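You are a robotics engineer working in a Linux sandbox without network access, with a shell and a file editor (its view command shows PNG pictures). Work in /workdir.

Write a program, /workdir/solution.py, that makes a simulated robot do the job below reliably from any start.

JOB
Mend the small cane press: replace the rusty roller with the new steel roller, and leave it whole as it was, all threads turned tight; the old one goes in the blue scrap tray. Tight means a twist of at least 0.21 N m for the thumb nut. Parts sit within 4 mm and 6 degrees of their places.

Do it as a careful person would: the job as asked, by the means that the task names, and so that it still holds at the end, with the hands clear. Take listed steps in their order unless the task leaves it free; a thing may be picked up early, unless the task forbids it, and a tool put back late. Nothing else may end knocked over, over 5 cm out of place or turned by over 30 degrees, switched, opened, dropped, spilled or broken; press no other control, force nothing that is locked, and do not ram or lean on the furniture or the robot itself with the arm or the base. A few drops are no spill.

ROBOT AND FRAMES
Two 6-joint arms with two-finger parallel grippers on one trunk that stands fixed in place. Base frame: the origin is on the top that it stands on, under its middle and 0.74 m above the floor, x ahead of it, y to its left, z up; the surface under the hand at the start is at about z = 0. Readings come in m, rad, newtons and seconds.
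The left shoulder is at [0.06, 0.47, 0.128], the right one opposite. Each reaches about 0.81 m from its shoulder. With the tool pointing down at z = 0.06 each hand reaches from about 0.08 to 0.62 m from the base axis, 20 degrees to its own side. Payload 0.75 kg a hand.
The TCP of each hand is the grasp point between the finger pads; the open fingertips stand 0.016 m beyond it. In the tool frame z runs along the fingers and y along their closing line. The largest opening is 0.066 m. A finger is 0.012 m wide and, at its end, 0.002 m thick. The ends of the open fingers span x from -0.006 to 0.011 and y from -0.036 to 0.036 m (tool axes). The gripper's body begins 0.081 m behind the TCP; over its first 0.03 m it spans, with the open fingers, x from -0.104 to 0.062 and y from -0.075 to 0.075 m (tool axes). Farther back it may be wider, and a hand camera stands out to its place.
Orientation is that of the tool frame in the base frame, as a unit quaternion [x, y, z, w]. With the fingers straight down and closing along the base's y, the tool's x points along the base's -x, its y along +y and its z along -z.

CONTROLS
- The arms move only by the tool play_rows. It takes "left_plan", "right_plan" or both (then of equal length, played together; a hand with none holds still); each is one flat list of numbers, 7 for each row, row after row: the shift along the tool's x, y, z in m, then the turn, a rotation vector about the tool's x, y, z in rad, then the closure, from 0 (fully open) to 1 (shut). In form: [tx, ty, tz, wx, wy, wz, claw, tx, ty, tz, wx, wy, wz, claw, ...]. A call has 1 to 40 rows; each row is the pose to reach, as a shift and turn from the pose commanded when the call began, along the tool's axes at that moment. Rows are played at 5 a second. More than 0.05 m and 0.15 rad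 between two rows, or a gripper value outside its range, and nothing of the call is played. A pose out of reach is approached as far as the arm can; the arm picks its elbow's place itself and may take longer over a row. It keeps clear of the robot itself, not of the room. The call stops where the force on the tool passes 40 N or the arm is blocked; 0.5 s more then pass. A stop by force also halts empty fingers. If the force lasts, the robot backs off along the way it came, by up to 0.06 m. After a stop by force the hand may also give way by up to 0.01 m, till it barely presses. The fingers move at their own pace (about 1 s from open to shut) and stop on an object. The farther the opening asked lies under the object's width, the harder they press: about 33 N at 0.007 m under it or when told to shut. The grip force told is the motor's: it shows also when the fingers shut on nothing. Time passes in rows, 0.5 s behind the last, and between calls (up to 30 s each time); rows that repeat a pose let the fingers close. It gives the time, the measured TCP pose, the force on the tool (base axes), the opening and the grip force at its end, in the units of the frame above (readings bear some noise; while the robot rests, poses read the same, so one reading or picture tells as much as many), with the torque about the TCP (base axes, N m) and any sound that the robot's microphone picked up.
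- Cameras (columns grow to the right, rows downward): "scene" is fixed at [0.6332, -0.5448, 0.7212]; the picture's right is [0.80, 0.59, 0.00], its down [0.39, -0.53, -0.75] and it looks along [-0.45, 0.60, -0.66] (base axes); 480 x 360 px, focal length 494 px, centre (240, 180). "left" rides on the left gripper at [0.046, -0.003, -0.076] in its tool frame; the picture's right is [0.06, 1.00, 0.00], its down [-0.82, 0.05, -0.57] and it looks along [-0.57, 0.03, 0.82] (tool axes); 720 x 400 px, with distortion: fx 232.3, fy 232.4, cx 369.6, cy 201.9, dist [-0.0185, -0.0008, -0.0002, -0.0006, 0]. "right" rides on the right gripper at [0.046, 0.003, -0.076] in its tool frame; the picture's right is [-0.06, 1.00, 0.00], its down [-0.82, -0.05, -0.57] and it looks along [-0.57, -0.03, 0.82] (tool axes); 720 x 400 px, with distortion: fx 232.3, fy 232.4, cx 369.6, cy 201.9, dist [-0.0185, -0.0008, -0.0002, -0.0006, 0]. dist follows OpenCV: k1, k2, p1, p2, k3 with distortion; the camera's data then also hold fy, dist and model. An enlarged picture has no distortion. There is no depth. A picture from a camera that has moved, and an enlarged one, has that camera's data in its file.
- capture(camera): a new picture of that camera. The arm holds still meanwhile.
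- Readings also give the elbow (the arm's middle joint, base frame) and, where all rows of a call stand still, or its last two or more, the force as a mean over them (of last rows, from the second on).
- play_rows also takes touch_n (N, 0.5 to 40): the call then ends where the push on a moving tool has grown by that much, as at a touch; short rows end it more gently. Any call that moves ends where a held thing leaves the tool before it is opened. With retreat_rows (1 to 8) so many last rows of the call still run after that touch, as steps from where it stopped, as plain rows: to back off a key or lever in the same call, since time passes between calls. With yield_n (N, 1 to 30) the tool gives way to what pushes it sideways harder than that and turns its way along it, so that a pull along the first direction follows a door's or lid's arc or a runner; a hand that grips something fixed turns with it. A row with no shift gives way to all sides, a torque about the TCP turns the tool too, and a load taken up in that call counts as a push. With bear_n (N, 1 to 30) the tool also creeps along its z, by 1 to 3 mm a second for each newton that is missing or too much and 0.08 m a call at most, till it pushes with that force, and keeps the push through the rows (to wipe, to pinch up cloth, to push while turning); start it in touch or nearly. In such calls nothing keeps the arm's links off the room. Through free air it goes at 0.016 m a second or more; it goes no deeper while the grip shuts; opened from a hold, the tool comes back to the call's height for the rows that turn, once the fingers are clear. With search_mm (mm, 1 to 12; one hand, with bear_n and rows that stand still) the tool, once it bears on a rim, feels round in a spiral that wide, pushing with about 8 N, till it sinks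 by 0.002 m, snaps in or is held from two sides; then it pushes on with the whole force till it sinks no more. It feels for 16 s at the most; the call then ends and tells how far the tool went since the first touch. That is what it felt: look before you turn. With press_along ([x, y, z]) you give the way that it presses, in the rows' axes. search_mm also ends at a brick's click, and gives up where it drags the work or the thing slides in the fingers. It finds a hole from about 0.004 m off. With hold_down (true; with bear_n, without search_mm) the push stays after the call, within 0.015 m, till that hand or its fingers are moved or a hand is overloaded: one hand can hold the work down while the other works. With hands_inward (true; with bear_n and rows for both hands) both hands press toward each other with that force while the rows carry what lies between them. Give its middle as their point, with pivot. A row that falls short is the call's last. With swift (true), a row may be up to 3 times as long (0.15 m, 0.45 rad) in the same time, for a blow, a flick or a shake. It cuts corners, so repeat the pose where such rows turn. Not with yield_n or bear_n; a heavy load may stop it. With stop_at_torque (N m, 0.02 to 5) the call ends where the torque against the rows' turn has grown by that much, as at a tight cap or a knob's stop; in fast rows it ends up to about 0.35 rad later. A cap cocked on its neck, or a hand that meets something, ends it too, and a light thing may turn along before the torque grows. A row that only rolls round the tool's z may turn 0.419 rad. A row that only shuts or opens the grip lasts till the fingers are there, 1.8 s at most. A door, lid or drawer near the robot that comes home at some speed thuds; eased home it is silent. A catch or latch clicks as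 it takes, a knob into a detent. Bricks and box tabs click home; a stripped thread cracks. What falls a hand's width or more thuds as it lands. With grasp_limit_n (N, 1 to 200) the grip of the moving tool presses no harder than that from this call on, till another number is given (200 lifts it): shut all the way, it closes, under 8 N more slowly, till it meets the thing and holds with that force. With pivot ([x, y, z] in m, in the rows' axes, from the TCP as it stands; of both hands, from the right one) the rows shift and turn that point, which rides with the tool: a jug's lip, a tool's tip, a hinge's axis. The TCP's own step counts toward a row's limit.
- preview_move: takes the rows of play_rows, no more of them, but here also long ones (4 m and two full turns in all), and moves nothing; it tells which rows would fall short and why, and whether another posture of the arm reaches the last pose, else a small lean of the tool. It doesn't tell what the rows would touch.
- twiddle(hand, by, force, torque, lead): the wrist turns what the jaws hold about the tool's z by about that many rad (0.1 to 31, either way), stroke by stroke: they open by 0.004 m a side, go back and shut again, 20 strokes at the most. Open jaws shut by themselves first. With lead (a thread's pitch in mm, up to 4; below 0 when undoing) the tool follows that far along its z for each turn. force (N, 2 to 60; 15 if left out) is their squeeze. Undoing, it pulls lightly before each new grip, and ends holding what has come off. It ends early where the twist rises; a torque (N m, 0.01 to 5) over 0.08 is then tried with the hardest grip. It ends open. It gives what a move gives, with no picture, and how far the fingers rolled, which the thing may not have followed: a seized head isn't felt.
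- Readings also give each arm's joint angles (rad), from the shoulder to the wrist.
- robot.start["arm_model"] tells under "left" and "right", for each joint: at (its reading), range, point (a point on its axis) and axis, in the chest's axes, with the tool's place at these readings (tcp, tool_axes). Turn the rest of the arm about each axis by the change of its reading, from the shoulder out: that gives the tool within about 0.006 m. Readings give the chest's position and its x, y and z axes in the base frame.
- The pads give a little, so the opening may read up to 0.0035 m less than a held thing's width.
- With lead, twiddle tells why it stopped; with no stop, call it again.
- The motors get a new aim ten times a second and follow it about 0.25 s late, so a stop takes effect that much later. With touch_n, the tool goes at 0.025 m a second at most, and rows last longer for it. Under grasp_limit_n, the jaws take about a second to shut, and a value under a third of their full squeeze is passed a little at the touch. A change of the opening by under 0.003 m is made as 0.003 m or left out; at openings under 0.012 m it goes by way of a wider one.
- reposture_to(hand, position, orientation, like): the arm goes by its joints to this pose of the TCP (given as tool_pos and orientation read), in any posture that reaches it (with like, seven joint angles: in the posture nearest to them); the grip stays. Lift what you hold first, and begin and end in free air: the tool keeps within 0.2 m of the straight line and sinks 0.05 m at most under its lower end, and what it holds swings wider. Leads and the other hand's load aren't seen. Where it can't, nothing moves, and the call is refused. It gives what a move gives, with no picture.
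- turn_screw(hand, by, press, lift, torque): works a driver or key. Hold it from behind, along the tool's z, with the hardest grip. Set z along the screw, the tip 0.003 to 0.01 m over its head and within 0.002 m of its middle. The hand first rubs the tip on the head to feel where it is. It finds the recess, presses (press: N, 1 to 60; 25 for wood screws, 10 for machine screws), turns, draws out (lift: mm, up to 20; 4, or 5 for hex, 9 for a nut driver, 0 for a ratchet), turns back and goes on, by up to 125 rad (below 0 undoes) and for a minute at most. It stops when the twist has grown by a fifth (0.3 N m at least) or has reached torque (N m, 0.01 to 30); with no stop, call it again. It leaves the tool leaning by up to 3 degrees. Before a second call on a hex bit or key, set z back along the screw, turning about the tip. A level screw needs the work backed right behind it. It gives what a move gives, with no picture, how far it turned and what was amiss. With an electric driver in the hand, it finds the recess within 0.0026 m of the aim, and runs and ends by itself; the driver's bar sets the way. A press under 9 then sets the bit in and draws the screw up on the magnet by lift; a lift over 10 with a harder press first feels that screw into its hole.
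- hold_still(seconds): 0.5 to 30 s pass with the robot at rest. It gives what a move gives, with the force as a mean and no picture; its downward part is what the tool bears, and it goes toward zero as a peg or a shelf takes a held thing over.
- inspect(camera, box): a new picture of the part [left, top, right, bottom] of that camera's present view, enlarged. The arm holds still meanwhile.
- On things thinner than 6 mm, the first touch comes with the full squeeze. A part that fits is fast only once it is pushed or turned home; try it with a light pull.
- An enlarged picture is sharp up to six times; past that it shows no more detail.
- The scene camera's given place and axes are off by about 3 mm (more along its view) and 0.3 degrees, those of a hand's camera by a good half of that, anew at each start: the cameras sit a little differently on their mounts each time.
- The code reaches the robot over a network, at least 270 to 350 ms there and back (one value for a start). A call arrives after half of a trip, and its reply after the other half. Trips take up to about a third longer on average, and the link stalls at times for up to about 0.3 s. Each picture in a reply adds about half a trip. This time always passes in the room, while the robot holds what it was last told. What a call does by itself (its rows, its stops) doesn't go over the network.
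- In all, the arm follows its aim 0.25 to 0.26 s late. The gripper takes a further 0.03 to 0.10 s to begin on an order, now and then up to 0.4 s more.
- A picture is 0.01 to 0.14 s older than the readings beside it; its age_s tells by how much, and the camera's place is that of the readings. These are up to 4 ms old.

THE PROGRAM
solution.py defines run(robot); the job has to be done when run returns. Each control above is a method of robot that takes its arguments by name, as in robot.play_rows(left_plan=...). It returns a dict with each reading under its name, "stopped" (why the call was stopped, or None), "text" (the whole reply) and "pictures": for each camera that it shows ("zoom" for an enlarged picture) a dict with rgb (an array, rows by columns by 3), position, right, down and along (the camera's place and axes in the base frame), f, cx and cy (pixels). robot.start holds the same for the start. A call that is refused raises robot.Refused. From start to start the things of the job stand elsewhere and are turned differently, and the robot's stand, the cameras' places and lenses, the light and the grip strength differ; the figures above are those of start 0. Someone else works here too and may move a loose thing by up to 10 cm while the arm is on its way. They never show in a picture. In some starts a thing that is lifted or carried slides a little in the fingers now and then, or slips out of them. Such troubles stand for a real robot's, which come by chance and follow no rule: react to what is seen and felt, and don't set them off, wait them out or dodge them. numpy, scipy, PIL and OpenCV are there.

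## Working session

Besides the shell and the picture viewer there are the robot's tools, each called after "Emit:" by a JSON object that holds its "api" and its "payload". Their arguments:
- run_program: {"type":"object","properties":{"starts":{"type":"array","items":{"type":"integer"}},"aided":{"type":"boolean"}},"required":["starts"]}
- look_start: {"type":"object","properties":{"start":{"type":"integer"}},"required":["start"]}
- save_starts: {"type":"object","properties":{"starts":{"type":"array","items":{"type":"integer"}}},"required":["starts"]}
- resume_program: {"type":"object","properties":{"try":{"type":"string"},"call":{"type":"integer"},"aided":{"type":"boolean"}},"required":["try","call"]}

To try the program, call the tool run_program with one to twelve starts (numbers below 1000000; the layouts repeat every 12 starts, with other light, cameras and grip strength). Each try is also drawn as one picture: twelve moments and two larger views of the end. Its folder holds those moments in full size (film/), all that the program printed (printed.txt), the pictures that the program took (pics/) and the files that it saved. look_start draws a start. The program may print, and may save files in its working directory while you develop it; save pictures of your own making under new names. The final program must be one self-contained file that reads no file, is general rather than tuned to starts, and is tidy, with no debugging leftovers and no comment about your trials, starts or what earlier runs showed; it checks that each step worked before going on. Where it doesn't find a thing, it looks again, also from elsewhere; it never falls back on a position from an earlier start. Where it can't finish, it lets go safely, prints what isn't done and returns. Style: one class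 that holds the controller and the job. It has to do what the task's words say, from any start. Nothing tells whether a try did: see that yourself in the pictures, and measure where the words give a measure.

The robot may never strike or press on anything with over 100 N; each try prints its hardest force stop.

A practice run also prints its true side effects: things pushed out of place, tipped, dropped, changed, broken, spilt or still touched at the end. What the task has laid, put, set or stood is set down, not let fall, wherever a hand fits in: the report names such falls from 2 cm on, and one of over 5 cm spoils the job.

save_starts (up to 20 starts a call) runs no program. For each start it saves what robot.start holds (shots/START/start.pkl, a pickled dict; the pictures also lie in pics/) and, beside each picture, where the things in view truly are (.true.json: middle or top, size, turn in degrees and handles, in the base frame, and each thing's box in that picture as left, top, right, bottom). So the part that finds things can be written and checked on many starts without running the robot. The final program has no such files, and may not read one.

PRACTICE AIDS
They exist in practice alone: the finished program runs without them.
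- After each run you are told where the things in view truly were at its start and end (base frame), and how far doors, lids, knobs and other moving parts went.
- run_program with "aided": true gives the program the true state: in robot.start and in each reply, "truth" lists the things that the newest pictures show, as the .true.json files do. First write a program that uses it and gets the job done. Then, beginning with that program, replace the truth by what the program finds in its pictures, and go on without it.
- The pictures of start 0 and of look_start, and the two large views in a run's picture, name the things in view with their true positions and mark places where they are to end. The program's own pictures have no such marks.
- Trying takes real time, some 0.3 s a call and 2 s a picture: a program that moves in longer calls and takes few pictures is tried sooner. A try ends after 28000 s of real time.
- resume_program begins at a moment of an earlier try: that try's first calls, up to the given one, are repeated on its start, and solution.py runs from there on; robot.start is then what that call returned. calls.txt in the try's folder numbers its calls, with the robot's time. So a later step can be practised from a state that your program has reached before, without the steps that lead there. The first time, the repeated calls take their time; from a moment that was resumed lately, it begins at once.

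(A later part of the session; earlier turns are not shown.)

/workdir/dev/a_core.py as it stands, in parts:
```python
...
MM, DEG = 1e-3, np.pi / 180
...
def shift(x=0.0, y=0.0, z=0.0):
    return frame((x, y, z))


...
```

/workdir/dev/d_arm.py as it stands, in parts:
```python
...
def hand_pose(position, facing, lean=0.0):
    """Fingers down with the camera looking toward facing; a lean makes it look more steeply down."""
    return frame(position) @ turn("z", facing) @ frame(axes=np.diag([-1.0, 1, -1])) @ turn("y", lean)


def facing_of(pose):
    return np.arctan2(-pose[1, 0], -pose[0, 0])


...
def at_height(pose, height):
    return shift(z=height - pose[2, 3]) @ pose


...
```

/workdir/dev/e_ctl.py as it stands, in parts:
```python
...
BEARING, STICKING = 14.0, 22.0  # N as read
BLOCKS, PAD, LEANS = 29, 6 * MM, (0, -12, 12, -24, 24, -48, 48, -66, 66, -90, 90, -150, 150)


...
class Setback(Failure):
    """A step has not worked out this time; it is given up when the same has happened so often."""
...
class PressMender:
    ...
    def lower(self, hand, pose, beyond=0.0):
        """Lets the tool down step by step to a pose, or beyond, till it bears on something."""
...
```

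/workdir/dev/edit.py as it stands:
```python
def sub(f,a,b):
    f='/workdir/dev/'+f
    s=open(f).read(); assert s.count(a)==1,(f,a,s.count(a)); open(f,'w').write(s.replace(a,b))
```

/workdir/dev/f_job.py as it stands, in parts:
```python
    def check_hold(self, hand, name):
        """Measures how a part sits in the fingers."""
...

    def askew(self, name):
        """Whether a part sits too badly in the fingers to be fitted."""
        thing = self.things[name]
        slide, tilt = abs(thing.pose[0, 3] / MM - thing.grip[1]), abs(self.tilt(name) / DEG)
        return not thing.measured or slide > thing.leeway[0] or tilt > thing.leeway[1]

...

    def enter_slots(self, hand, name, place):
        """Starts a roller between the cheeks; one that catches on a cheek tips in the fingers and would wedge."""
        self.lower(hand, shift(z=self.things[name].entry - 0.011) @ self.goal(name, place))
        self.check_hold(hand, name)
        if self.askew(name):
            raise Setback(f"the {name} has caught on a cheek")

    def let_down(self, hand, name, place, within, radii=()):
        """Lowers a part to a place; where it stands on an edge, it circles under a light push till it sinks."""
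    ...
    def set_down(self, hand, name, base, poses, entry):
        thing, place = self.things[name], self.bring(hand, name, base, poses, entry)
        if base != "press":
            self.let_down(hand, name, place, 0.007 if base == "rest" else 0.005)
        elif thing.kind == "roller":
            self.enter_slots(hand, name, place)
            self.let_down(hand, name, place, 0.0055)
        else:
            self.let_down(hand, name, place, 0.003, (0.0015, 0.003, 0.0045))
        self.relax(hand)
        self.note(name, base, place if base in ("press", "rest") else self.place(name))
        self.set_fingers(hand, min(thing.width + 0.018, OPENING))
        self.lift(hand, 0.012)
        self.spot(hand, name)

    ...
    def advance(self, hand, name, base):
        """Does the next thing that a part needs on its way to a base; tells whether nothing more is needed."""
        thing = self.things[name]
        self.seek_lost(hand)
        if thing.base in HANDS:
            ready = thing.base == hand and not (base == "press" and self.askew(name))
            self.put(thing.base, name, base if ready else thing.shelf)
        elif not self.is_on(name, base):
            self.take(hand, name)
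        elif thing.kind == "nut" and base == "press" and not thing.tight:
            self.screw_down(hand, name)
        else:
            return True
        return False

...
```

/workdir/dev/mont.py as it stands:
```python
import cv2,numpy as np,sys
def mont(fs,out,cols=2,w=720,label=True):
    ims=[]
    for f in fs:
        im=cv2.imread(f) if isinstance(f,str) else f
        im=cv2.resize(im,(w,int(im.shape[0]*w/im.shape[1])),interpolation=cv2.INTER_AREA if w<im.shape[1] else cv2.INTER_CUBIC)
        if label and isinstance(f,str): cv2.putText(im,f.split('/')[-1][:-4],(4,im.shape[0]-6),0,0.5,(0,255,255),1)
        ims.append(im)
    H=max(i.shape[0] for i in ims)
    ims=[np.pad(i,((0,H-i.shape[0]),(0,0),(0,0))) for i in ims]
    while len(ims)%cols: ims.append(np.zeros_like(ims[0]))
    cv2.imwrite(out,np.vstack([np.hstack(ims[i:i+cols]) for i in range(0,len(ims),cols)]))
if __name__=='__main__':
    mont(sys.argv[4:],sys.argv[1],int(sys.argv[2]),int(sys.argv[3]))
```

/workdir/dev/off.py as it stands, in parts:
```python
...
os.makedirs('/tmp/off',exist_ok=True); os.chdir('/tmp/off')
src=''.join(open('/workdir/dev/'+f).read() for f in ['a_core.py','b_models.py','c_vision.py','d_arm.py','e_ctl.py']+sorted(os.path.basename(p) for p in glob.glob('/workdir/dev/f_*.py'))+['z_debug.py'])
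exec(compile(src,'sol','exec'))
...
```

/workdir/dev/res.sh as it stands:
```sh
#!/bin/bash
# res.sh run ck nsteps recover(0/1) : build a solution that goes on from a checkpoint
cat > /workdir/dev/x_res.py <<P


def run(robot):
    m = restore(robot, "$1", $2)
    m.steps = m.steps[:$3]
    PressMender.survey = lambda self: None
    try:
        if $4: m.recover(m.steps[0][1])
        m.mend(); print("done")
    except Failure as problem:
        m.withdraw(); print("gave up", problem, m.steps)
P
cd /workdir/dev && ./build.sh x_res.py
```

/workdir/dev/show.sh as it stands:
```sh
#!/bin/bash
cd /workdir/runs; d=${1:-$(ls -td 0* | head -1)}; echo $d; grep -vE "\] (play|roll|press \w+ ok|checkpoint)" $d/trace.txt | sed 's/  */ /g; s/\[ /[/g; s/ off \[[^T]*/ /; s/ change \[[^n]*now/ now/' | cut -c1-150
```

Emit:
{"api": "run_program", "payload": {"starts": [36,1046,1089,1097,1045,1067,1071,1036,1088,1084,1069,1094], "aided": false}}

```text
start 36: the program ran to its end; ended at 1222 s after 542 calls; force stops 0; side effects: none; picture: runs/036_start36/film.png
truly, at the start (base frame, m): new steel roller middle [0.174, -0.241, 0.036], turned 66.0 degrees; dark top roller middle [0.22, 0.003, 0.116], turned 90.0 degrees; press bridge middle [0.22, 0.0, 0.15], turned 90.0 degrees; thumb nut middle [0.244, -0.058, 0.162], turned 90.0 degrees; thumb nut middle [0.196, 0.058, 0.162], turned 90.0 degrees; rusty roller middle [0.22, 0.003, 0.066], turned 90.0 degrees; blue scrap tray inside top [0.196, 0.25, 0.004], turned 90.0 degrees; blue scrap tray middle [0.196, 0.25, 0.018], turned 90.0 degrees; roller rest middle [0.1, -0.215, 0.021], turned 66.0 degrees
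truly, at the end (base frame, m): new steel roller middle [0.22, 0.004, 0.066], turned 90.0 degrees; dark top roller middle [0.22, 0.003, 0.116], turned 90.0 degrees; press bridge middle [0.22, 0.0, 0.15], turned 90.0 degrees; thumb nut middle [0.244, -0.058, 0.162], turned 25.0 degrees; thumb nut middle [0.196, 0.058, 0.162], turned 80.0 degrees; rusty roller middle [0.198, 0.248, 0.027], turned 89.0 degrees; blue scrap tray inside top [0.197, 0.25, 0.004], turned 90.0 degrees; blue scrap tray middle [0.197, 0.25, 0.018], turned 90.0 degrees
The press is mended and the rusty roller lies in the scrap tray.

start 1046: the program ran to its end; ended at 1320 s after 558 calls; force stops 0; side effects: none; picture: runs/036_start1046/film.png
truly, at the start (base frame, m): new steel roller middle [0.112, -0.22, 0.036], turned 96.0 degrees; press bridge middle [0.17, 0.0, 0.15], turned 90.0 degrees; thumb nut middle [0.194, -0.058, 0.162], turned 90.0 degrees; thumb nut middle [0.146, 0.058, 0.162], turned 90.0 degrees; rusty roller middle [0.17, 0.004, 0.066], turned 90.0 degrees; blue scrap tray inside top [0.22, 0.292, 0.004], turned 83.0 degrees; blue scrap tray middle [0.22, 0.292, 0.018], turned 83.0 degrees
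truly, at the end (base frame, m): new steel roller middle [0.17, 0.003, 0.066], turned 90.0 degrees; dark top roller middle [0.17, 0.003, 0.116], turned 90.0 degrees; press bridge middle [0.17, -0.001, 0.15], turned 90.0 degrees; thumb nut middle [0.194, -0.058, 0.162], turned 24.0 degrees; thumb nut middle [0.146, 0.058, 0.162], turned 19.0 degrees; rusty roller middle [0.222, 0.292, 0.027], turned 83.0 degrees; blue scrap tray inside top [0.22, 0.292, 0.004], turned 83.0 degrees; blue scrap tray middle [0.22, 0.292, 0.018], turned 83.0 degrees
The press is mended and the rusty roller lies in the scrap tray.

start 1089: the program ran to its end; ended at 1205 s after 538 calls; force stops 0; side effects: none; picture: runs/036_start1089/film.png
truly, at the start (base frame, m): new steel roller middle [0.222, -0.238, 0.036], turned 83.0 degrees; dark top roller middle [0.22, -0.047, 0.116], turned 90.0 degrees; press bridge middle [0.22, -0.05, 0.15], turned 90.0 degrees; thumb nut middle [0.244, -0.108, 0.162], turned 90.0 degrees; thumb nut middle [0.196, 0.008, 0.162], turned 90.0 degrees; rusty roller middle [0.22, -0.047, 0.066], turned 90.0 degrees; blue scrap tray inside top [0.122, 0.238, 0.004], turned 89.0 degrees; roller rest middle [0.144, -0.234, 0.021], turned 83.0 degrees; blue scrap tray middle [0.122, 0.238, 0.018], turned 89.0 degrees
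truly, at the end (base frame, m): new steel roller middle [0.22, -0.047, 0.066], turned 90.0 degrees; dark top roller middle [0.22, -0.047, 0.116], turned 90.0 degrees; press bridge middle [0.22, -0.051, 0.15], turned 90.0 degrees; thumb nut middle [0.244, -0.108, 0.162], turned 24.0 degrees; thumb nut middle [0.196, 0.008, 0.162], turned 17.0 degrees; rusty roller middle [0.124, 0.238, 0.027], turned 89.0 degrees; blue scrap tray inside top [0.122, 0.237, 0.004], turned 89.0 degrees; roller rest middle [0.144, -0.235, 0.021], turned 83.0 degrees; blue scrap tray middle [0.122, 0.237, 0.018], turned 89.0 degrees
The press is mended and the rusty roller lies in the scrap tray.

start 1097: the program ran to its end; ended at 1686 s after 812 calls; force stops 0; side effects: none; picture: runs/036_start1097/film.png
truly, at the start (base frame, m): new steel roller middle [0.144, -0.251, 0.036], turned 93.0 degrees; dark top roller middle [0.17, -0.047, 0.116], turned 90.0 degrees; press bridge middle [0.17, -0.05, 0.15], turned 90.0 degrees; thumb nut middle [0.194, -0.108, 0.162], turned 90.0 degrees; thumb nut middle [0.146, 0.008, 0.162], turned 90.0 degrees; rusty roller middle [0.17, -0.047, 0.066], turned 90.0 degrees; blue scrap tray inside top [0.229, 0.263, 0.004], turned 105.0 degrees; blue scrap tray middle [0.229, 0.263, 0.018], turned 105.0 degrees; roller rest middle [0.067, -0.261, 0.021], turned 93.0 degrees
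truly, at the end (base frame, m): new steel roller middle [0.17, -0.046, 0.066], turned 90.0 degrees; dark top roller middle [0.17, -0.047, 0.116], turned 90.0 degrees; press bridge middle [0.17, -0.051, 0.15], turned 90.0 degrees; thumb nut middle [0.194, -0.108, 0.162], turned 26.0 degrees; thumb nut middle [0.146, 0.008, 0.162], turned 18.0 degrees; rusty roller middle [0.232, 0.262, 0.027], turned 105.0 degrees; blue scrap tray inside top [0.229, 0.263, 0.004], turned 105.0 degrees; blue scrap tray middle [0.229, 0.263, 0.018], turned 105.0 degrees; roller rest middle [0.067, -0.262, 0.021], turned 93.0 degrees
The press is mended and the rusty roller lies in the scrap tray.

start 1045: the program ran to its end; ended at 1166 s after 524 calls; force stops 0; side effects: none; picture: runs/036_start1045/film.png
truly, at the start (base frame, m): new steel roller middle [0.227, -0.327, 0.036], turned 62.0 degrees; dark top roller middle [0.17, -0.047, 0.116], turned 90.0 degrees; press bridge middle [0.17, -0.05, 0.15], turned 90.0 degrees; thumb nut middle [0.194, -0.108, 0.162], turned 90.0 degrees; thumb nut middle [0.146, 0.008, 0.162], turned 90.0 degrees; rusty roller middle [0.17, -0.047, 0.066], turned 90.0 degrees; blue scrap tray inside top [0.15, 0.248, 0.004], turned 114.0 degrees; roller rest middle [0.155, -0.295, 0.021], turned 62.0 degrees; blue scrap tray middle [0.15, 0.248, 0.018], turned 114.0 degrees
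truly, at the end (base frame, m): new steel roller middle [0.17, -0.047, 0.066], turned 90.0 degrees; dark top roller middle [0.17, -0.046, 0.116], turned 90.0 degrees; press bridge middle [0.17, -0.05, 0.15], turned 90.0 degrees; thumb nut middle [0.194, -0.108, 0.162], turned -4.0 degrees; thumb nut middle [0.146, 0.008, 0.162], turned 49.0 degrees; rusty roller middle [0.147, 0.246, 0.027], turned 114.0 degrees; blue scrap tray inside top [0.15, 0.248, 0.004], turned 114.0 degrees; roller rest middle [0.155, -0.296, 0.021], turned 62.0 degrees; blue scrap tray middle [0.15, 0.248, 0.018], turned 114.0 degrees
The press is mended and the rusty roller lies in the scrap tray.

start 1067: the program ran to its end; ended at 1234 s after 549 calls; force stops 0; side effects: none; picture: runs/036_start1067/film.png
truly, at the start (base frame, m): new steel roller middle [0.3, -0.291, 0.036], turned 77.0 degrees; dark top roller middle [0.22, 0.003, 0.116], turned 90.0 degrees; press bridge middle [0.22, 0.0, 0.15], turned 90.0 degrees; thumb nut middle [0.244, -0.058, 0.162], turned 90.0 degrees; thumb nut middle [0.196, 0.058, 0.162], turned 90.0 degrees; rusty roller middle [0.22, 0.003, 0.066], turned 90.0 degrees; blue scrap tray inside top [0.257, 0.271, 0.004], turned 86.0 degrees; blue scrap tray middle [0.257, 0.271, 0.018], turned 86.0 degrees; roller rest middle [0.223, -0.278, 0.021], turned 77.0 degrees
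truly, at the end (base frame, m): new steel roller middle [0.22, 0.005, 0.066], turned 90.0 degrees; dark top roller middle [0.22, 0.005, 0.116], turned 90.0 degrees; press bridge middle [0.22, -0.001, 0.15], turned 90.0 degrees; thumb nut middle [0.244, -0.058, 0.162], turned 3.0 degrees; thumb nut middle [0.196, 0.058, 0.162], turned 48.0 degrees; rusty roller middle [0.258, 0.268, 0.027], turned 86.0 degrees; blue scrap tray inside top [0.258, 0.27, 0.004], turned 86.0 degrees; roller rest middle [0.222, -0.278, 0.021], turned 77.0 degrees; blue scrap tray middle [0.258, 0.27, 0.018], turned 86.0 degrees
The press is mended and the rusty roller lies in the scrap tray.

start 1071: the program ran to its end; ended at 1181 s after 530 calls; force stops 0; side effects: none; picture: runs/036_start1071/film.png
truly, at the start (base frame, m): new steel roller middle [0.206, -0.275, 0.036], turned 87.0 degrees; dark top roller middle [0.17, -0.047, 0.116], turned 90.0 degrees; press bridge middle [0.17, -0.05, 0.15], turned 90.0 degrees; thumb nut middle [0.194, -0.108, 0.162], turned 90.0 degrees; thumb nut middle [0.146, 0.008, 0.162], turned 90.0 degrees; rusty roller middle [0.17, -0.047, 0.066], turned 90.0 degrees; blue scrap tray inside top [0.156, 0.195, 0.004], turned 88.0 degrees; roller rest middle [0.127, -0.276, 0.021], turned 87.0 degrees
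truly, at the end (base frame, m): new steel roller middle [0.17, -0.047, 0.066], turned 90.0 degrees; dark top roller middle [0.17, -0.047, 0.116], turned 90.0 degrees; press bridge middle [0.171, -0.05, 0.15], turned 90.0 degrees; thumb nut middle [0.194, -0.108, 0.162], turned 25.0 degrees; thumb nut middle [0.146, 0.008, 0.162], turned 18.0 degrees; rusty roller middle [0.156, 0.194, 0.027], turned 87.0 degrees; blue scrap tray inside top [0.156, 0.195, 0.004], turned 88.0 degrees; roller rest middle [0.127, -0.276, 0.021], turned 86.0 degrees; blue scrap tray middle [0.156, 0.195, 0.018], turned 88.0 degrees
The press is mended and the rusty roller lies in the scrap tray.

start 1036: the program ran to its end; ended at 1240 s after 533 calls; force stops 0; side effects: none; picture: runs/036_start1036/film.png
truly, at the start (base frame, m): new steel roller middle [0.225, -0.237, 0.036], turned 86.0 degrees; dark top roller middle [0.17, -0.047, 0.116], turned 90.0 degrees; press bridge middle [0.17, -0.05, 0.15], turned 90.0 degrees; thumb nut middle [0.194, -0.108, 0.162], turned 90.0 degrees; thumb nut middle [0.146, 0.008, 0.162], turned 90.0 degrees; rusty roller middle [0.17, -0.047, 0.066], turned 90.0 degrees; blue scrap tray inside top [0.223, 0.211, 0.004], turned 92.0 degrees; roller rest middle [0.146, -0.237, 0.021], turned 86.0 degrees; blue scrap tray middle [0.223, 0.211, 0.018], turned 92.0 degrees
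truly, at the end (base frame, m): new steel roller middle [0.17, -0.046, 0.066], turned 90.0 degrees; dark top roller middle [0.17, -0.046, 0.116], turned 90.0 degrees; press bridge middle [0.17, -0.049, 0.15], turned 90.0 degrees; thumb nut middle [0.194, -0.108, 0.162], turned 25.0 degrees; thumb nut middle [0.146, 0.008, 0.162], turned 19.0 degrees; rusty roller middle [0.226, 0.212, 0.027], turned 92.0 degrees; blue scrap tray inside top [0.223, 0.211, 0.004], turned 92.0 degrees; blue scrap tray middle [0.223, 0.211, 0.018], turned 92.0 degrees; roller rest middle [0.147, -0.237, 0.021], turned 86.0 degrees
The press is mended and the rusty roller lies in the scrap tray.

start 1088: the program ran to its end; ended at 1210 s after 543 calls; force stops 0; side effects: none; picture: runs/036_start1088/film.png
truly, at the start (base frame, m): new steel roller middle [0.276, -0.288, 0.036], turned 89.0 degrees; dark top roller middle [0.17, -0.047, 0.116], turned 90.0 degrees; press bridge middle [0.17, -0.05, 0.15], turned 90.0 degrees; thumb nut middle [0.194, -0.108, 0.162], turned 90.0 degrees; thumb nut middle [0.146, 0.008, 0.162], turned 90.0 degrees; rusty roller middle [0.17, -0.047, 0.066], turned 90.0 degrees; blue scrap tray inside top [0.119, 0.22, 0.004], turned 72.0 degrees; roller rest middle [0.198, -0.293, 0.021], turned 89.0 degrees; blue scrap tray middle [0.119, 0.22, 0.018], turned 72.0 degrees
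truly, at the end (base frame, m): new steel roller middle [0.17, -0.045, 0.066], turned 90.0 degrees; dark top roller middle [0.17, -0.046, 0.116], turned 90.0 degrees; press bridge middle [0.171, -0.05, 0.15], turned 90.0 degrees; thumb nut middle [0.194, -0.108, 0.162], turned 85.0 degrees; thumb nut middle [0.146, 0.008, 0.162], turned 48.0 degrees; rusty roller middle [0.121, 0.22, 0.027], turned 72.0 degrees; blue scrap tray inside top [0.119, 0.22, 0.004], turned 72.0 degrees; roller rest middle [0.198, -0.293, 0.021], turned 89.0 degrees; blue scrap tray middle [0.119, 0.22, 0.018], turned 72.0 degrees
The press is mended and the rusty roller lies in the scrap tray.

start 1084: the program ran to its end; ended at 1228 s after 520 calls; force stops 0; side effects: none; picture: runs/036_start1084/film.png
truly, at the start (base frame, m): new steel roller middle [0.225, -0.237, 0.036], turned 86.0 degrees; dark top roller middle [0.17, -0.047, 0.116], turned 90.0 degrees; press bridge middle [0.17, -0.05, 0.15], turned 90.0 degrees; thumb nut middle [0.194, -0.108, 0.162], turned 90.0 degrees; thumb nut middle [0.146, 0.008, 0.162], turned 90.0 degrees; rusty roller middle [0.17, -0.047, 0.066], turned 90.0 degrees; blue scrap tray inside top [0.223, 0.211, 0.004], turned 92.0 degrees; blue scrap tray middle [0.223, 0.211, 0.018], turned 92.0 degrees; roller rest middle [0.146, -0.237, 0.021], turned 86.0 degrees
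truly, at the end (base frame, m): new steel roller middle [0.17, -0.046, 0.066], turned 90.0 degrees; dark top roller middle [0.17, -0.046, 0.116], turned 90.0 degrees; press bridge middle [0.17, -0.05, 0.15], turned 90.0 degrees; thumb nut middle [0.194, -0.108, 0.162], turned -4.0 degrees; thumb nut middle [0.146, 0.008, 0.162], turned 18.0 degrees; rusty roller middle [0.222, 0.212, 0.027], turned 92.0 degrees; blue scrap tray inside top [0.223, 0.211, 0.004], turned 92.0 degrees; blue scrap tray middle [0.223, 0.211, 0.018], turned 92.0 degrees; roller rest middle [0.146, -0.237, 0.021], turned 86.0 degrees
The press is mended and the rusty roller lies in the scrap tray.

start 1069: the program ran to its end; ended at 1196 s after 521 calls; force stops 0; side effects: none; picture: runs/036_start1069/film.png
truly, at the start (base frame, m): new steel roller middle [0.227, -0.327, 0.036], turned 62.0 degrees; dark top roller middle [0.17, -0.047, 0.116], turned 90.0 degrees; press bridge middle [0.17, -0.05, 0.15], turned 90.0 degrees; thumb nut middle [0.194, -0.108, 0.162], turned 90.0 degrees; thumb nut middle [0.146, 0.008, 0.162], turned 90.0 degrees; rusty roller middle [0.17, -0.047, 0.066], turned 90.0 degrees; blue scrap tray inside top [0.15, 0.248, 0.004], turned 114.0 degrees; roller rest middle [0.155, -0.295, 0.021], turned 62.0 degrees; blue scrap tray middle [0.15, 0.248, 0.018], turned 114.0 degrees
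truly, at the end (base frame, m): new steel roller middle [0.17, -0.046, 0.066], turned 90.0 degrees; dark top roller middle [0.17, -0.047, 0.116], turned 90.0 degrees; press bridge middle [0.17, -0.05, 0.15], turned 90.0 degrees; thumb nut middle [0.194, -0.108, 0.162], turned 25.0 degrees; thumb nut middle [0.146, 0.008, 0.162], turned 18.0 degrees; rusty roller middle [0.147, 0.247, 0.027], turned 114.0 degrees; blue scrap tray inside top [0.15, 0.247, 0.004], turned 114.0 degrees; roller rest middle [0.155, -0.295, 0.021], turned 62.0 degrees; blue scrap tray middle [0.15, 0.247, 0.018], turned 114.0 degrees
The press is mended and the rusty roller lies in the scrap tray.

start 1094: the program ran to its end; ended at 1209 s after 524 calls; force stops 0; side effects: none; picture: runs/036_start1094/film.png
truly, at the start (base frame, m): new steel roller middle [0.112, -0.22, 0.036], turned 96.0 degrees; dark top roller middle [0.17, 0.003, 0.116], turned 90.0 degrees; press bridge middle [0.17, 0.0, 0.15], turned 90.0 degrees; thumb nut middle [0.194, -0.058, 0.162], turned 90.0 degrees; thumb nut middle [0.146, 0.058, 0.162], turned 90.0 degrees; rusty roller middle [0.17, 0.003, 0.066], turned 90.0 degrees; blue scrap tray inside top [0.22, 0.292, 0.004], turned 83.0 degrees; blue scrap tray middle [0.22, 0.292, 0.018], turned 83.0 degrees; roller rest middle [0.035, -0.234, 0.021], turned 96.0 degrees
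truly, at the end (base frame, m): new steel roller middle [0.17, 0.004, 0.066], turned 90.0 degrees; dark top roller middle [0.17, 0.005, 0.116], turned 90.0 degrees; press bridge middle [0.17, 0.0, 0.15], turned 90.0 degrees; thumb nut middle [0.194, -0.058, 0.162], turned 27.0 degrees; thumb nut middle [0.146, 0.058, 0.162], turned -11.0 degrees; rusty roller middle [0.223, 0.291, 0.027], turned 82.0 degrees; blue scrap tray inside top [0.22, 0.292, 0.004], turned 83.0 degrees; blue scrap tray middle [0.22, 0.292, 0.018], turned 83.0 degrees
The press is mended and the rusty roller lies in the scrap tray.
```

```bash
cd /workdir/runs && grep -H "SETBACK" 036_start*/trace.txt | sed 's/036_start//; s/.trace.txt//' | cut -c1-120; grep -h tightened 036_start*/trace.txt | awk '{print $5}' | sort | uniq -c | tr '\n' ' '; echo; /workdir/dev/show.sh 036_start1097 | awk '/SETBACK/{f=1} {a[NR]=$0; if(f&&!s){s=NR}} END{for(i=s-6;i<=s+75&&i<=NR;i++)print a[i]}'
```

```text
1046:[223] SETBACK the rest has moved 
1097:[300] SETBACK the new roller has caught on a cheek 
1097:[341] SETBACK the new roller does not go down to its place 
1097:[350] SETBACK the new roller has slid in the fingers 
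1097:[386] SETBACK the new roller does not go down to its place 
1097:[395] SETBACK the new roller has slid in the fingers 
1097:[411] SETBACK the new roller has caught on a cheek 
1097:[483] SETBACK the new roller does not go down to its place 
1097:[519] SETBACK the new roller does not go down to its place 
1097:[560] SETBACK the new roller does not go down to its place 
36:[368] SETBACK a part has slipped out of the right hand 
36:[380] SETBACK the bridge has moved 
      9 0.38      10 0.39       2 0.40       2 0.41       1 0.43 
[277] sight right new roller fit 0.66 least 0.52 paint 0.55 len 653 at [-24.7 -204.8 37.2] yaw 3.6 
[279] sight right rest fit 0.70 least 0.63 paint 0.78 len 1934 at [-102.6 -208.7 1.3] yaw 3.6 
[280] sight right new roller fit 0.85 least 0.77 paint 0.48 len 788 at [-24.7 -204.2 38.1] yaw 3.6 
[286] held new roller fit 0.81 least 0.80 n 5 now [-1.2 0. -0.1] tilt 0.4 at [-25.4 -207.6 203.9] 
[292] held new roller fit 0.85 least 0.84 n 5 now [-1.2 0. -0.1] tilt 0.3 at [1.4 2.7 180.8] 
[300] held new roller fit 0.86 least 0.84 n 5 now [-4. 0. -5.5] tilt -2.2 at [-0.6 1.9 157.1] 
[300] SETBACK the new roller has caught on a cheek 
[303] held new roller fit 0.89 least 0.89 n 5 now [-4. 0. -5.3] tilt -2.2 at [0.2 0.9 203.9] 
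[309] held new roller fit 0.86 least 0.82 n 5 now [-4. 0. -5.4] tilt -2.2 at [2.8 1.8 181.1] 
[321] held new roller fit 0.88 least 0.83 n 5 now [-4. 0. -5.4] tilt -2.3 at [0. -0.6 152.5] 
[341] held new roller fit 0.88 least 0.88 n 5 now [-3.9 0.1 -5.3] tilt -2.4 at [0.2 -0.3 74.7] 
[341] ended new roller 8.7 [0.2 -0.3 74.7] 
[341] SETBACK the new roller does not go down to its place 
[344] held new roller fit 0.85 least 0.84 n 5 now [-4. -0. -5.3] tilt -2.3 at [1.5 -1.3 211.8] 
[350] held new roller fit 0.84 least 0.83 n 5 now [-4. -0. -5.3] tilt -2.2 at [2.8 -0. 182.6] 
[350] SETBACK the new roller has slid in the fingers 
[353] held new roller fit 0.88 least 0.87 n 5 now [-4. -0. -5.3] tilt -2.3 at [3.4 -0.9 209.2] 
[359] held new roller fit 0.84 least 0.83 n 5 now [-4. -0. -5.3] tilt -2.3 at [0.3 0. 182.9] 
[366] held new roller fit 0.87 least 0.87 n 5 now [-4. 0. -5.4] tilt -2.3 at [-0.1 -1.2 153.2] 
[386] held new roller fit 0.86 least 0.77 n 5 now [-4.1 0. -5.3] tilt -2.5 at [0.4 -0.3 75.1] 
[386] ended new roller 9.1 [0.4 -0.3 75.1] 
[386] SETBACK the new roller does not go down to its place 
[389] held new roller fit 0.88 least 0.87 n 5 now [-4. 0. -5.3] tilt -2.6 at [-2. -1.6 211.9] 
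[395] held new roller fit 0.86 least 0.85 n 5 now [-4.1 -0. -5.3] tilt -2.6 at [1.1 1.2 183.4] 
[395] SETBACK the new roller has slid in the fingers 
[398] held new roller fit 0.87 least 0.86 n 5 now [-4. -0. -5.3] tilt -2.6 at [1.1 -0. 210.2] 
[404] held new roller fit 0.84 least 0.78 n 5 now [-4. -0. -5.3] tilt -2.6 at [1.2 0.8 178.9] 
[411] held new roller fit 0.84 least 0.75 n 5 now [-4.1 0. -5.4] tilt -2.6 at [-0.5 -0.7 152.4] 
[411] SETBACK the new roller has caught on a cheek 
[414] held new roller fit 0.86 least 0.85 n 5 now [-4. -0. -5.3] tilt -2.0 at [-0.4 -2.7 212.7] 
[417] sight right rest fit 0.69 least 0.57 paint 0.96 len 2357 at [-101.6 -209.5 1.3] yaw 3.5 
[420] held new roller fit 0.84 least 0.83 n 5 now [-0.6 0.1 -5.4] tilt -2.0 at [-23.9 -206.1 66.1] 
[426] ended new roller 0.6 [-24.1 -204.9 37.9] 
[430] sight right rest fit 0.62 least 0.56 paint 0.83 len 2633 at [-102.8 -208.4 1. ] yaw 3.5 
[431] sight right new roller fit 0.61 least 0.58 paint 0.54 len 758 at [-24.8 -206.7 38.7] yaw 3.7 
[435] sight right rest fit 0.70 least 0.65 paint 0.81 len 3081 at [-102.3 -209.7 1. ] yaw 3.5 
[436] sight right new roller fit 0.76 least 0.64 paint 0.51 len 599 at [-24.6 -207.3 38.6] yaw 3.7 
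[438] sight right rest fit 0.68 least 0.63 paint 0.81 len 2186 at [-102.7 -207.8 1.3] yaw 3.4 
[439] sight right new roller fit 0.87 least 0.81 paint 0.48 len 773 at [-24.8 -205.9 38.7] yaw 3.7 
[445] held new roller fit 0.81 least 0.81 n 5 now [-0.5 0. 1.5] tilt -0.4 at [-26.9 -208.2 204.4] 
[451] held new roller fit 0.86 least 0.86 n 5 now [-1.9 0. -5.1] tilt -2.3 at [0.9 0.8 185. ] 
[463] held new roller fit 0.86 least 0.85 n 5 now [-1.9 0. -5.2] tilt -2.3 at [0.3 -0.5 153. ] 
[483] held new roller fit 0.88 least 0.88 n 5 now [-2.1 0. -5.1] tilt -3.0 at [0.2 0.2 76.1] 
[483] ended new roller 10.1 [0.2 0.2 76.1] 
[483] SETBACK the new roller does not go down to its place 
[486] held new roller fit 0.86 least 0.85 n 5 now [-2. -0. -5.1] tilt -2.4 at [0.3 -0.4 211.8] 
[492] held new roller fit 0.83 least 0.82 n 5 now [-2. 0. -5.1] tilt -2.4 at [4.1 1.2 183. ] 
[501] held new roller fit 0.86 least 0.86 n 5 now [-2. 0. -5.2] tilt -2.4 at [-0.1 -0.9 153. ] 
[519] held new roller fit 0.87 least 0.87 n 5 now [-2.2 0. -5.1] tilt -3.0 at [-0.4 -0.4 75.6] 
[519] ended new roller 9.6 [-0.4 -0.4 75.6] 
[519] SETBACK the new roller does not go down to its place 
[522] held new roller fit 0.85 least 0.84 n 5 now [-2.1 0. -5.1] tilt -2.7 at [-1. -1.5 208.7] 
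[528] held new roller fit 0.85 least 0.84 n 5 now [-2.1 -0. -5.2] tilt -2.7 at [0.7 -0. 182. ] 
[536] held new roller fit 0.89 least 0.89 n 5 now [-2.1 0. -5.3] tilt -2.7 at [-0.9 -0.4 152.1] 
[560] held new roller fit 0.82 least 0.51 n 5 now [-2.2 0. -5.1] tilt -4.3 at [-0.3 -0.2 77.1] 
[560] ended new roller 11.1 [-0.3 -0.2 77.1] 
[560] SETBACK the new roller does not go down to its place 
[563] held new roller fit 0.84 least 0.84 n 5 now [-2.1 -0. -5.2] tilt -0.4 at [-0.6 -1.8 215. ] 
[569] held new roller fit 0.83 least 0.82 n 5 now [-2.1 -0. -5.3] tilt -0.6 at [1.1 0.5 180. ] 
[576] held new roller fit 0.89 least 0.88 n 5 now [-2.1 0. -5.3] tilt -0.4 at [-0.7 -1.2 152. ] 
[595] ended new roller 3.6 [0.5 0.6 69.6] 
[600] sight right new roller fit 0.86 least 0.76 paint 0.49 len 428 at [0.2 0. 67. ] yaw 0.2 
[604] sight right rest fit 0.76 least 0.74 paint 0.91 len 2807 at [-103. -209.8 1.3] yaw 3.1 
[605] sight right top roller fit 0.77 least 0.46 paint 0.91 len 651 at [-104.1 -209.4 40.6] yaw 3.1 
[607] sight right rest fit 0.75 least 0.73 paint 0.88 len 1868 at [-102.9 -207.9 1.8] yaw 3.1 
[608] sight right top roller fit 0.82 least 0.67 paint 0.92 len 784 at [-103.9 -207.9 40.9] yaw 3.1 
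[615] held top roller fit 0.80 least 0.77 n 5 now [-0.6 -0.2 2.7] tilt -0.3 at [-103.4 -211.8 204.8] 
[621] held top roller fit 0.74 least 0.69 n 5 now [-0.5 -0.3 2.5] tilt -0.7 at [1.5 2.6 178.6] 
[630] held top roller fit 0.74 least 0.74 n 5 now [-0.6 -0.1 2.8] tilt -0.0 at [-0.2 -0.7 150.8] 
[638] ended top roller 0.3 [0.4 0. 116.3] 
[643] sight right top roller fit 0.80 least 0.62 paint 0.86 len 740 at [-0.1 -1.5 115.1] yaw 0.4 
[647] sight right bridge fit 0.95 least 0.94 paint 0.99 len 990 at [117.7 0.4 25.4] yaw 0.3 
[649] sight right bridge fit 0.89 least 0.89 paint 1.00 len 907 at [117.7 1.6 25.6] yaw 0.3 
[657] held bridge fit 0.85 least 0.83 n 5 now [-0.1 0. -1.2] tilt 0.2 at [115. -2.7 185.8] 
[663] held bridge fit 0.82 least 0.79 n 5 now [-0.1 0. -1.1] tilt 0.2 at [1.7 -0.2 192.8] 
[675] ended bridge -0.0 [-0.3 -0.3 150. ] 
[680] sight right bridge fit 0.87 least 0.86 paint 0.99 len 757 at [-0.1 -0.5 149.4] yaw 0.2 
[684] sight right front nut fit 0.78 least 0.74 paint 0.99 len 460 at [105.3 -126.7 2. ] yaw -119.4 
[686] sight right front nut fit 0.72 least 0.72 paint 0.98 len 539 at [106.3 -125.4 0.9] yaw -119.4 
[694] held front nut fit 0.70 least 0.69 n 5 now [-1.3 -0. -0.3] tilt 0.6 at [104. -127. 166.6] 
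[701] held front nut fit 0.67 least 0.63 n 5 now [-1.4 0. -0.2] tilt 0.5 at [26.7 -56.5 187.2] 
[707] ended front nut -0.0 [24.5 -57.7 157.5] 
```

```bash
cd /workdir/runs/036_start1097 && for r in 478,483 556,560 591,595; do awk -v r=$r 'BEGIN{split(r,a,",")} {n=substr($1,2)+0; if(n>=a[1]&&n<=a[2])print}' trace.txt | sed 's/  */ /g; s/\[ /[/g' | cut -c1-170; done; sed -n 483,484p calls.txt | cut -c1-300; python3 /workdir/dev/mont.py /tmp/a.png 2 760 s483_*.jpg s560_*.jpg && ls film
```

```text
[478] play right 3 to [-1.8 2.6 79.4] miss [-1.7 -1.7 -5.7] [0.4 -0.8 -0. ] F [0.7, 2.0, -0.5] gap 40.4 at [-0.1 4.2 85.1]
[479] play right 3 to [-1.7 2.3 74.5] miss [-1.7 -1.6 -5.1] [0.5 -0.8 0. ] F [-0.3, -1.6, -3.8] gap 40.4 at [-0.2 3.9 79.6]
[480] play right 3 to [-1.6 2.2 69.2] miss [-1.7 -1.3 -4. ] [0.4 -0.7 -0. ] F [-1.4, -2.8, -2.2] gap 40.4 at [-0.3 3.8 73.3]
[481] play right 2 to [-1.4 2.1 63.5] miss [-2.2 -1.6 -7.9] [0.4 -0.7 -0.2] F [2.3, 4.6, 10.7] gap 40.4 at [0.2 4. 71.5]
[482] play right 3 to [-1.5 1.9 60.2] miss [-2.8 -1.8 -11.5] [0.6 -0.8 -0.2] F [1.4, 4.4, 18.2] gap 40.4 at [0.3 4.3 71.7]
[483] held new roller fit 0.88 least 0.88 n 5 change [-0.1 -0. 0.1] [0. 0.7 0.1] now [-2.1 0. -5.1] tilt -3.0 at [0.2 0.2 76.1] 
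[483] ended new roller 10.1 [0.2 0.2 76.1] 
[483] SETBACK the new roller does not go down to its place 
[483] checkpoint setback t=950 cpu 93
[556] play right 3 to [-1.1 0.9 69.3] miss [-3.3 -1.8 -9.8] [0.7 -1.6 -0. ] F [-0.6, 0.3, -2.4] gap 40.4 at [0.6 3.8 79.2]
[557] play right 3 to [-1.5 0.9 66.2] miss [-3.4 -2. -9.3] [0.5 -1.4 0. ] F [1.2, 4.1, 0.5] gap 40.4 at [0.6 3.9 75.6]
[558] play right 3 to [-1.7 0.9 62.6] miss [-3.5 -1.6 -10.2] [0.4 -1.5 0. ] F [1.1, -2.1, 5.7] gap 40.4 at [-0.1 4. 72.9]
[559] play right 3 to [-1.6 0.9 59.9] miss [-3.6 -1.5 -12.8] [0.4 -1.5 -0.1] F [-1.1, -3.6, 8.1] gap 40.4 at [-0.1 4. 72.9]
[560] held new roller fit 0.82 least 0.51 n 5 change [0. -0. 0.1] [0. 1.6 0. ] now [-2.2 0. -5.1] tilt -4.3 at [-0.3 -0.2 77.1] 
[560] ended new roller 11.1 [-0.3 -0.2 77.1] 
[560] SETBACK the new roller does not go down to its place 
[560] checkpoint setback t=1081 cpu 106
[591] play right 2 to [-0.3 2.3 73.8] miss [-0.9 -0.4 -1.3] [0.1 -0.1 0. ] F [1.1, 3.8, 0.0] gap 40.4 at [0.1 3.2 75.2]
[592] play right 2 to [-0.4 2.3 68.9] miss [-1.1 -0.4 -1.3] [0. -0.2 0.1] F [1.3, 4.0, 0.1] gap 40.4 at [0.1 3.4 70.2]
[593] play right 2 to [-0.4 2.2 63.9] miss [-1.8 -0.7 -2.9] [0. -0.3 0.1] F [1.1, 3.6, 3.2] gap 40.4 at [0.3 4.1 66.8]
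[594] play right 2 to [-0.5 1.8 59.7] miss [-2.8 -1.1 -5.7] [0.2 -0.5 -0.2] F [3.7, 6.7, 11.8] gap 40.4 at [0.5 4.6 65.4]
[595] play right 2 to [-0.8 1.2 56.5] miss [-3.5 -1.3 -8.9] [0.2 -0.7 -0.2] F [5.1, 12.8, 17.0] gap 40.4 at [0.5 4.6 65.4]
[595] ended new roller 3.6 [0.5 0.6 69.6] 
483 950.7 s inspect
484 954.2 s play_rows
00_0s.png
01_60s.png
02_105s.png
03_169s.png
04_276s.png
05_424s.png
06_585s.png
07_762s.png
08_942s.png
09_1162s.png
10_1439s.png
11_1686s.png
```

View /tmp/a.png

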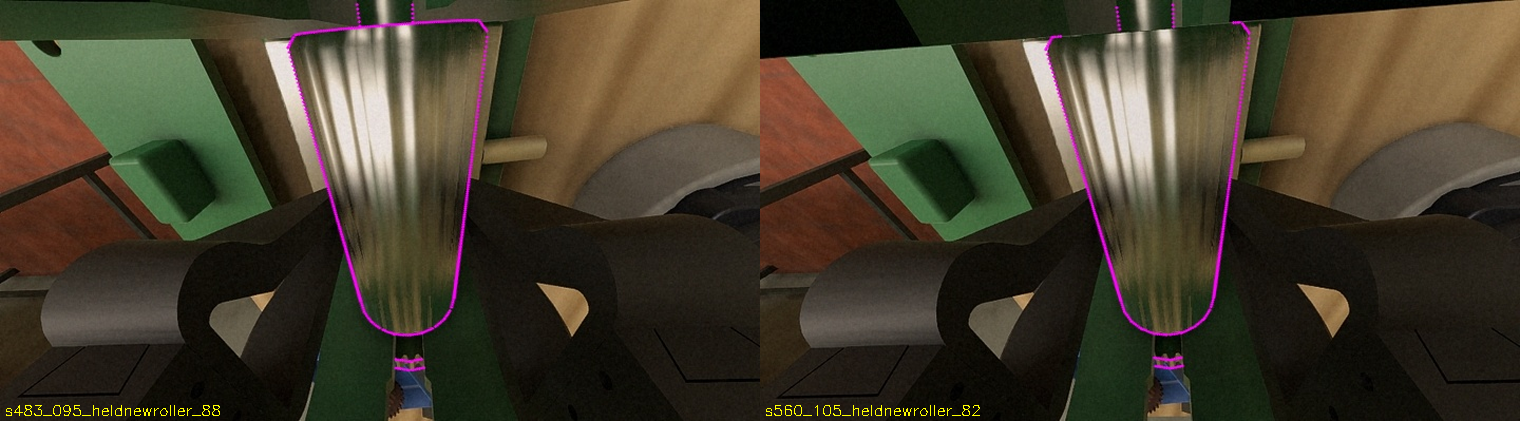

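View /workdir/runs/036_start1097/film/08_942s.png

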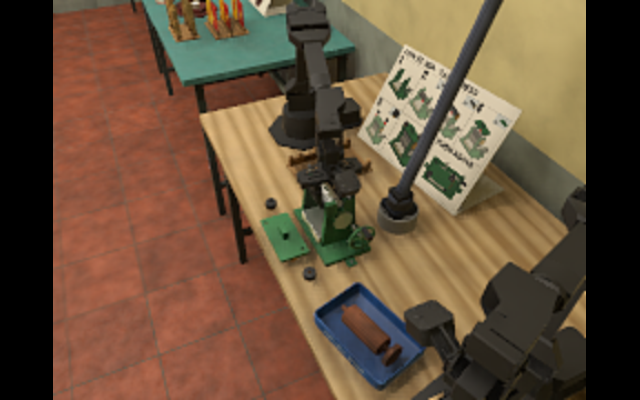

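```bash
cd /workdir/dev && cat > _e.py <<'E'
from edit import sub
F='f_job.py'
sub(F,'''    def enter_slots(self, hand, name, place):
        """Starts a roller between the cheeks; one that catches on a cheek tips in the fingers and would wedge."""
        self.lower(hand, shift(z=self.things[name].entry - 0.011) @ self.goal(name, place))
        self.check_hold(hand, name)
        if self.askew(name):
            raise Setback(f"the {name} has caught on a cheek")
''','''    def slide_in(self, hand, name, place):
        """Lets a roller down between the cheeks; one that catches on a cheek tips in the fingers and would wedge.

        Deep in the press the hand only has room when it stands upright, however the roller sits in it."""
        thing = self.things[name]
        self.lower(hand, shift(z=thing.entry - 0.011) @ self.goal(name, place))
        self.check_hold(hand, name)
        if self.askew(name):
            raise Setback(f"the {name} has caught on a cheek")
        goal = self.goal(name, place)
        if goal[2, 3] < CRAMPED:
            self.lower(hand, at_height(goal, CRAMPED))
            place = hand_pose(goal[:3, 3], facing_of(goal)) @ thing.pose
        self.let_down(hand, name, place, 0.008)
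''')
sub(F,'''            self.enter_slots(hand, name, place)
            self.let_down(hand, name, place, 0.0055)
''','''            self.slide_in(hand, name, place)
''')
sub(F,'''    def askew(self, name):
        """Whether a part sits too badly in the fingers to be fitted."""
''','''    def askew(self, name, share=1.0):
        """Whether a part sits so badly in the fingers that it takes more than a share of its leeway."""
''')
sub(F,'slide > thing.leeway[0] or tilt > thing.leeway[1]','slide > share * thing.leeway[0] or tilt > share * thing.leeway[1]')
sub(F,'not (base == "press" and self.askew(name))','not (base == "press" and self.askew(name, 0.85))')
sub('e_ctl.py','''BLOCKS, PAD, LEANS = 29, 6 * MM, (0, -12, 12, -24, 24, -48, 48, -66, 66, -90, 90, -150, 150)
''','''CRAMPED = 0.085  # height of the tool in the press below which the hand comes near the tops of the cheeks
BLOCKS = 29  # mm from one block of the rest to the next
PAD = 6 * MM  # from the middle of the pads to the TCP
LEANS = (0, -12, 12, -24, 24, -48, 48, -66, 66, -90, 90, -150, 150)  # degrees of a grip against a part's axis
''')
E
python3 _e.py && ls ../runs/036_start1097/ck*.pkl | tr '\n' ' ' | sed 's/..\/runs\/036_start1097\///g' && ./res.sh 036_start1097 483 1 1 && echo built
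```

```text
ck009.pkl ck067.pkl ck080.pkl ck135.pkl ck148.pkl ck167.pkl ck179.pkl ck202.pkl ck218.pkl ck251.pkl ck271.pkl ck286.pkl ck300.pkl ck341.pkl ck350.pkl ck386.pkl ck395.pkl ck411.pkl ck431.pkl ck445.pkl ck483.pkl ck519.pkl ck560.pkl ck600.pkl ck615.pkl ck643.pkl ck657.pkl ck680.pkl ck694.pkl ck709.pkl ck741.pkl ck754.pkl ck772.pkl ck809.pkl built
```

Emit:
{"api": "resume_program", "payload": {"try": "036_start1097", "call": 483, "aided": false}}

```text
start 1097: the program ran to its end; ended at 1345 s after 217 calls; force stops 0; side effects: none; picture: runs/037_start1097/film.png
truly, at the start (base frame, m): new steel roller middle [0.144, -0.251, 0.036], turned 93.0 degrees; dark top roller middle [0.17, -0.047, 0.116], turned 90.0 degrees; press bridge middle [0.17, -0.05, 0.15], turned 90.0 degrees; thumb nut middle [0.194, -0.108, 0.162], turned 90.0 degrees; thumb nut middle [0.146, 0.008, 0.162], turned 90.0 degrees; rusty roller middle [0.17, -0.047, 0.066], turned 90.0 degrees; blue scrap tray inside top [0.229, 0.263, 0.004], turned 105.0 degrees; blue scrap tray middle [0.229, 0.263, 0.018], turned 105.0 degrees; roller rest middle [0.067, -0.261, 0.021], turned 93.0 degrees
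truly, at the end (base frame, m): new steel roller middle [0.17, -0.046, 0.066], turned 90.0 degrees; dark top roller middle [0.066, -0.258, 0.038], turned 92.0 degrees; press bridge middle [0.288, -0.049, 0.026], turned 90.0 degrees; thumb nut middle [0.275, -0.176, 0.012], turned 30.0 degrees; thumb nut middle [0.276, 0.077, 0.012], turned 61.0 degrees; rusty roller middle [0.232, 0.262, 0.027], turned 105.0 degrees; blue scrap tray inside top [0.229, 0.263, 0.004], turned 105.0 degrees; blue scrap tray middle [0.229, 0.263, 0.018], turned 105.0 degrees; roller rest middle [0.067, -0.264, 0.021], turned 92.0 degrees
done
```

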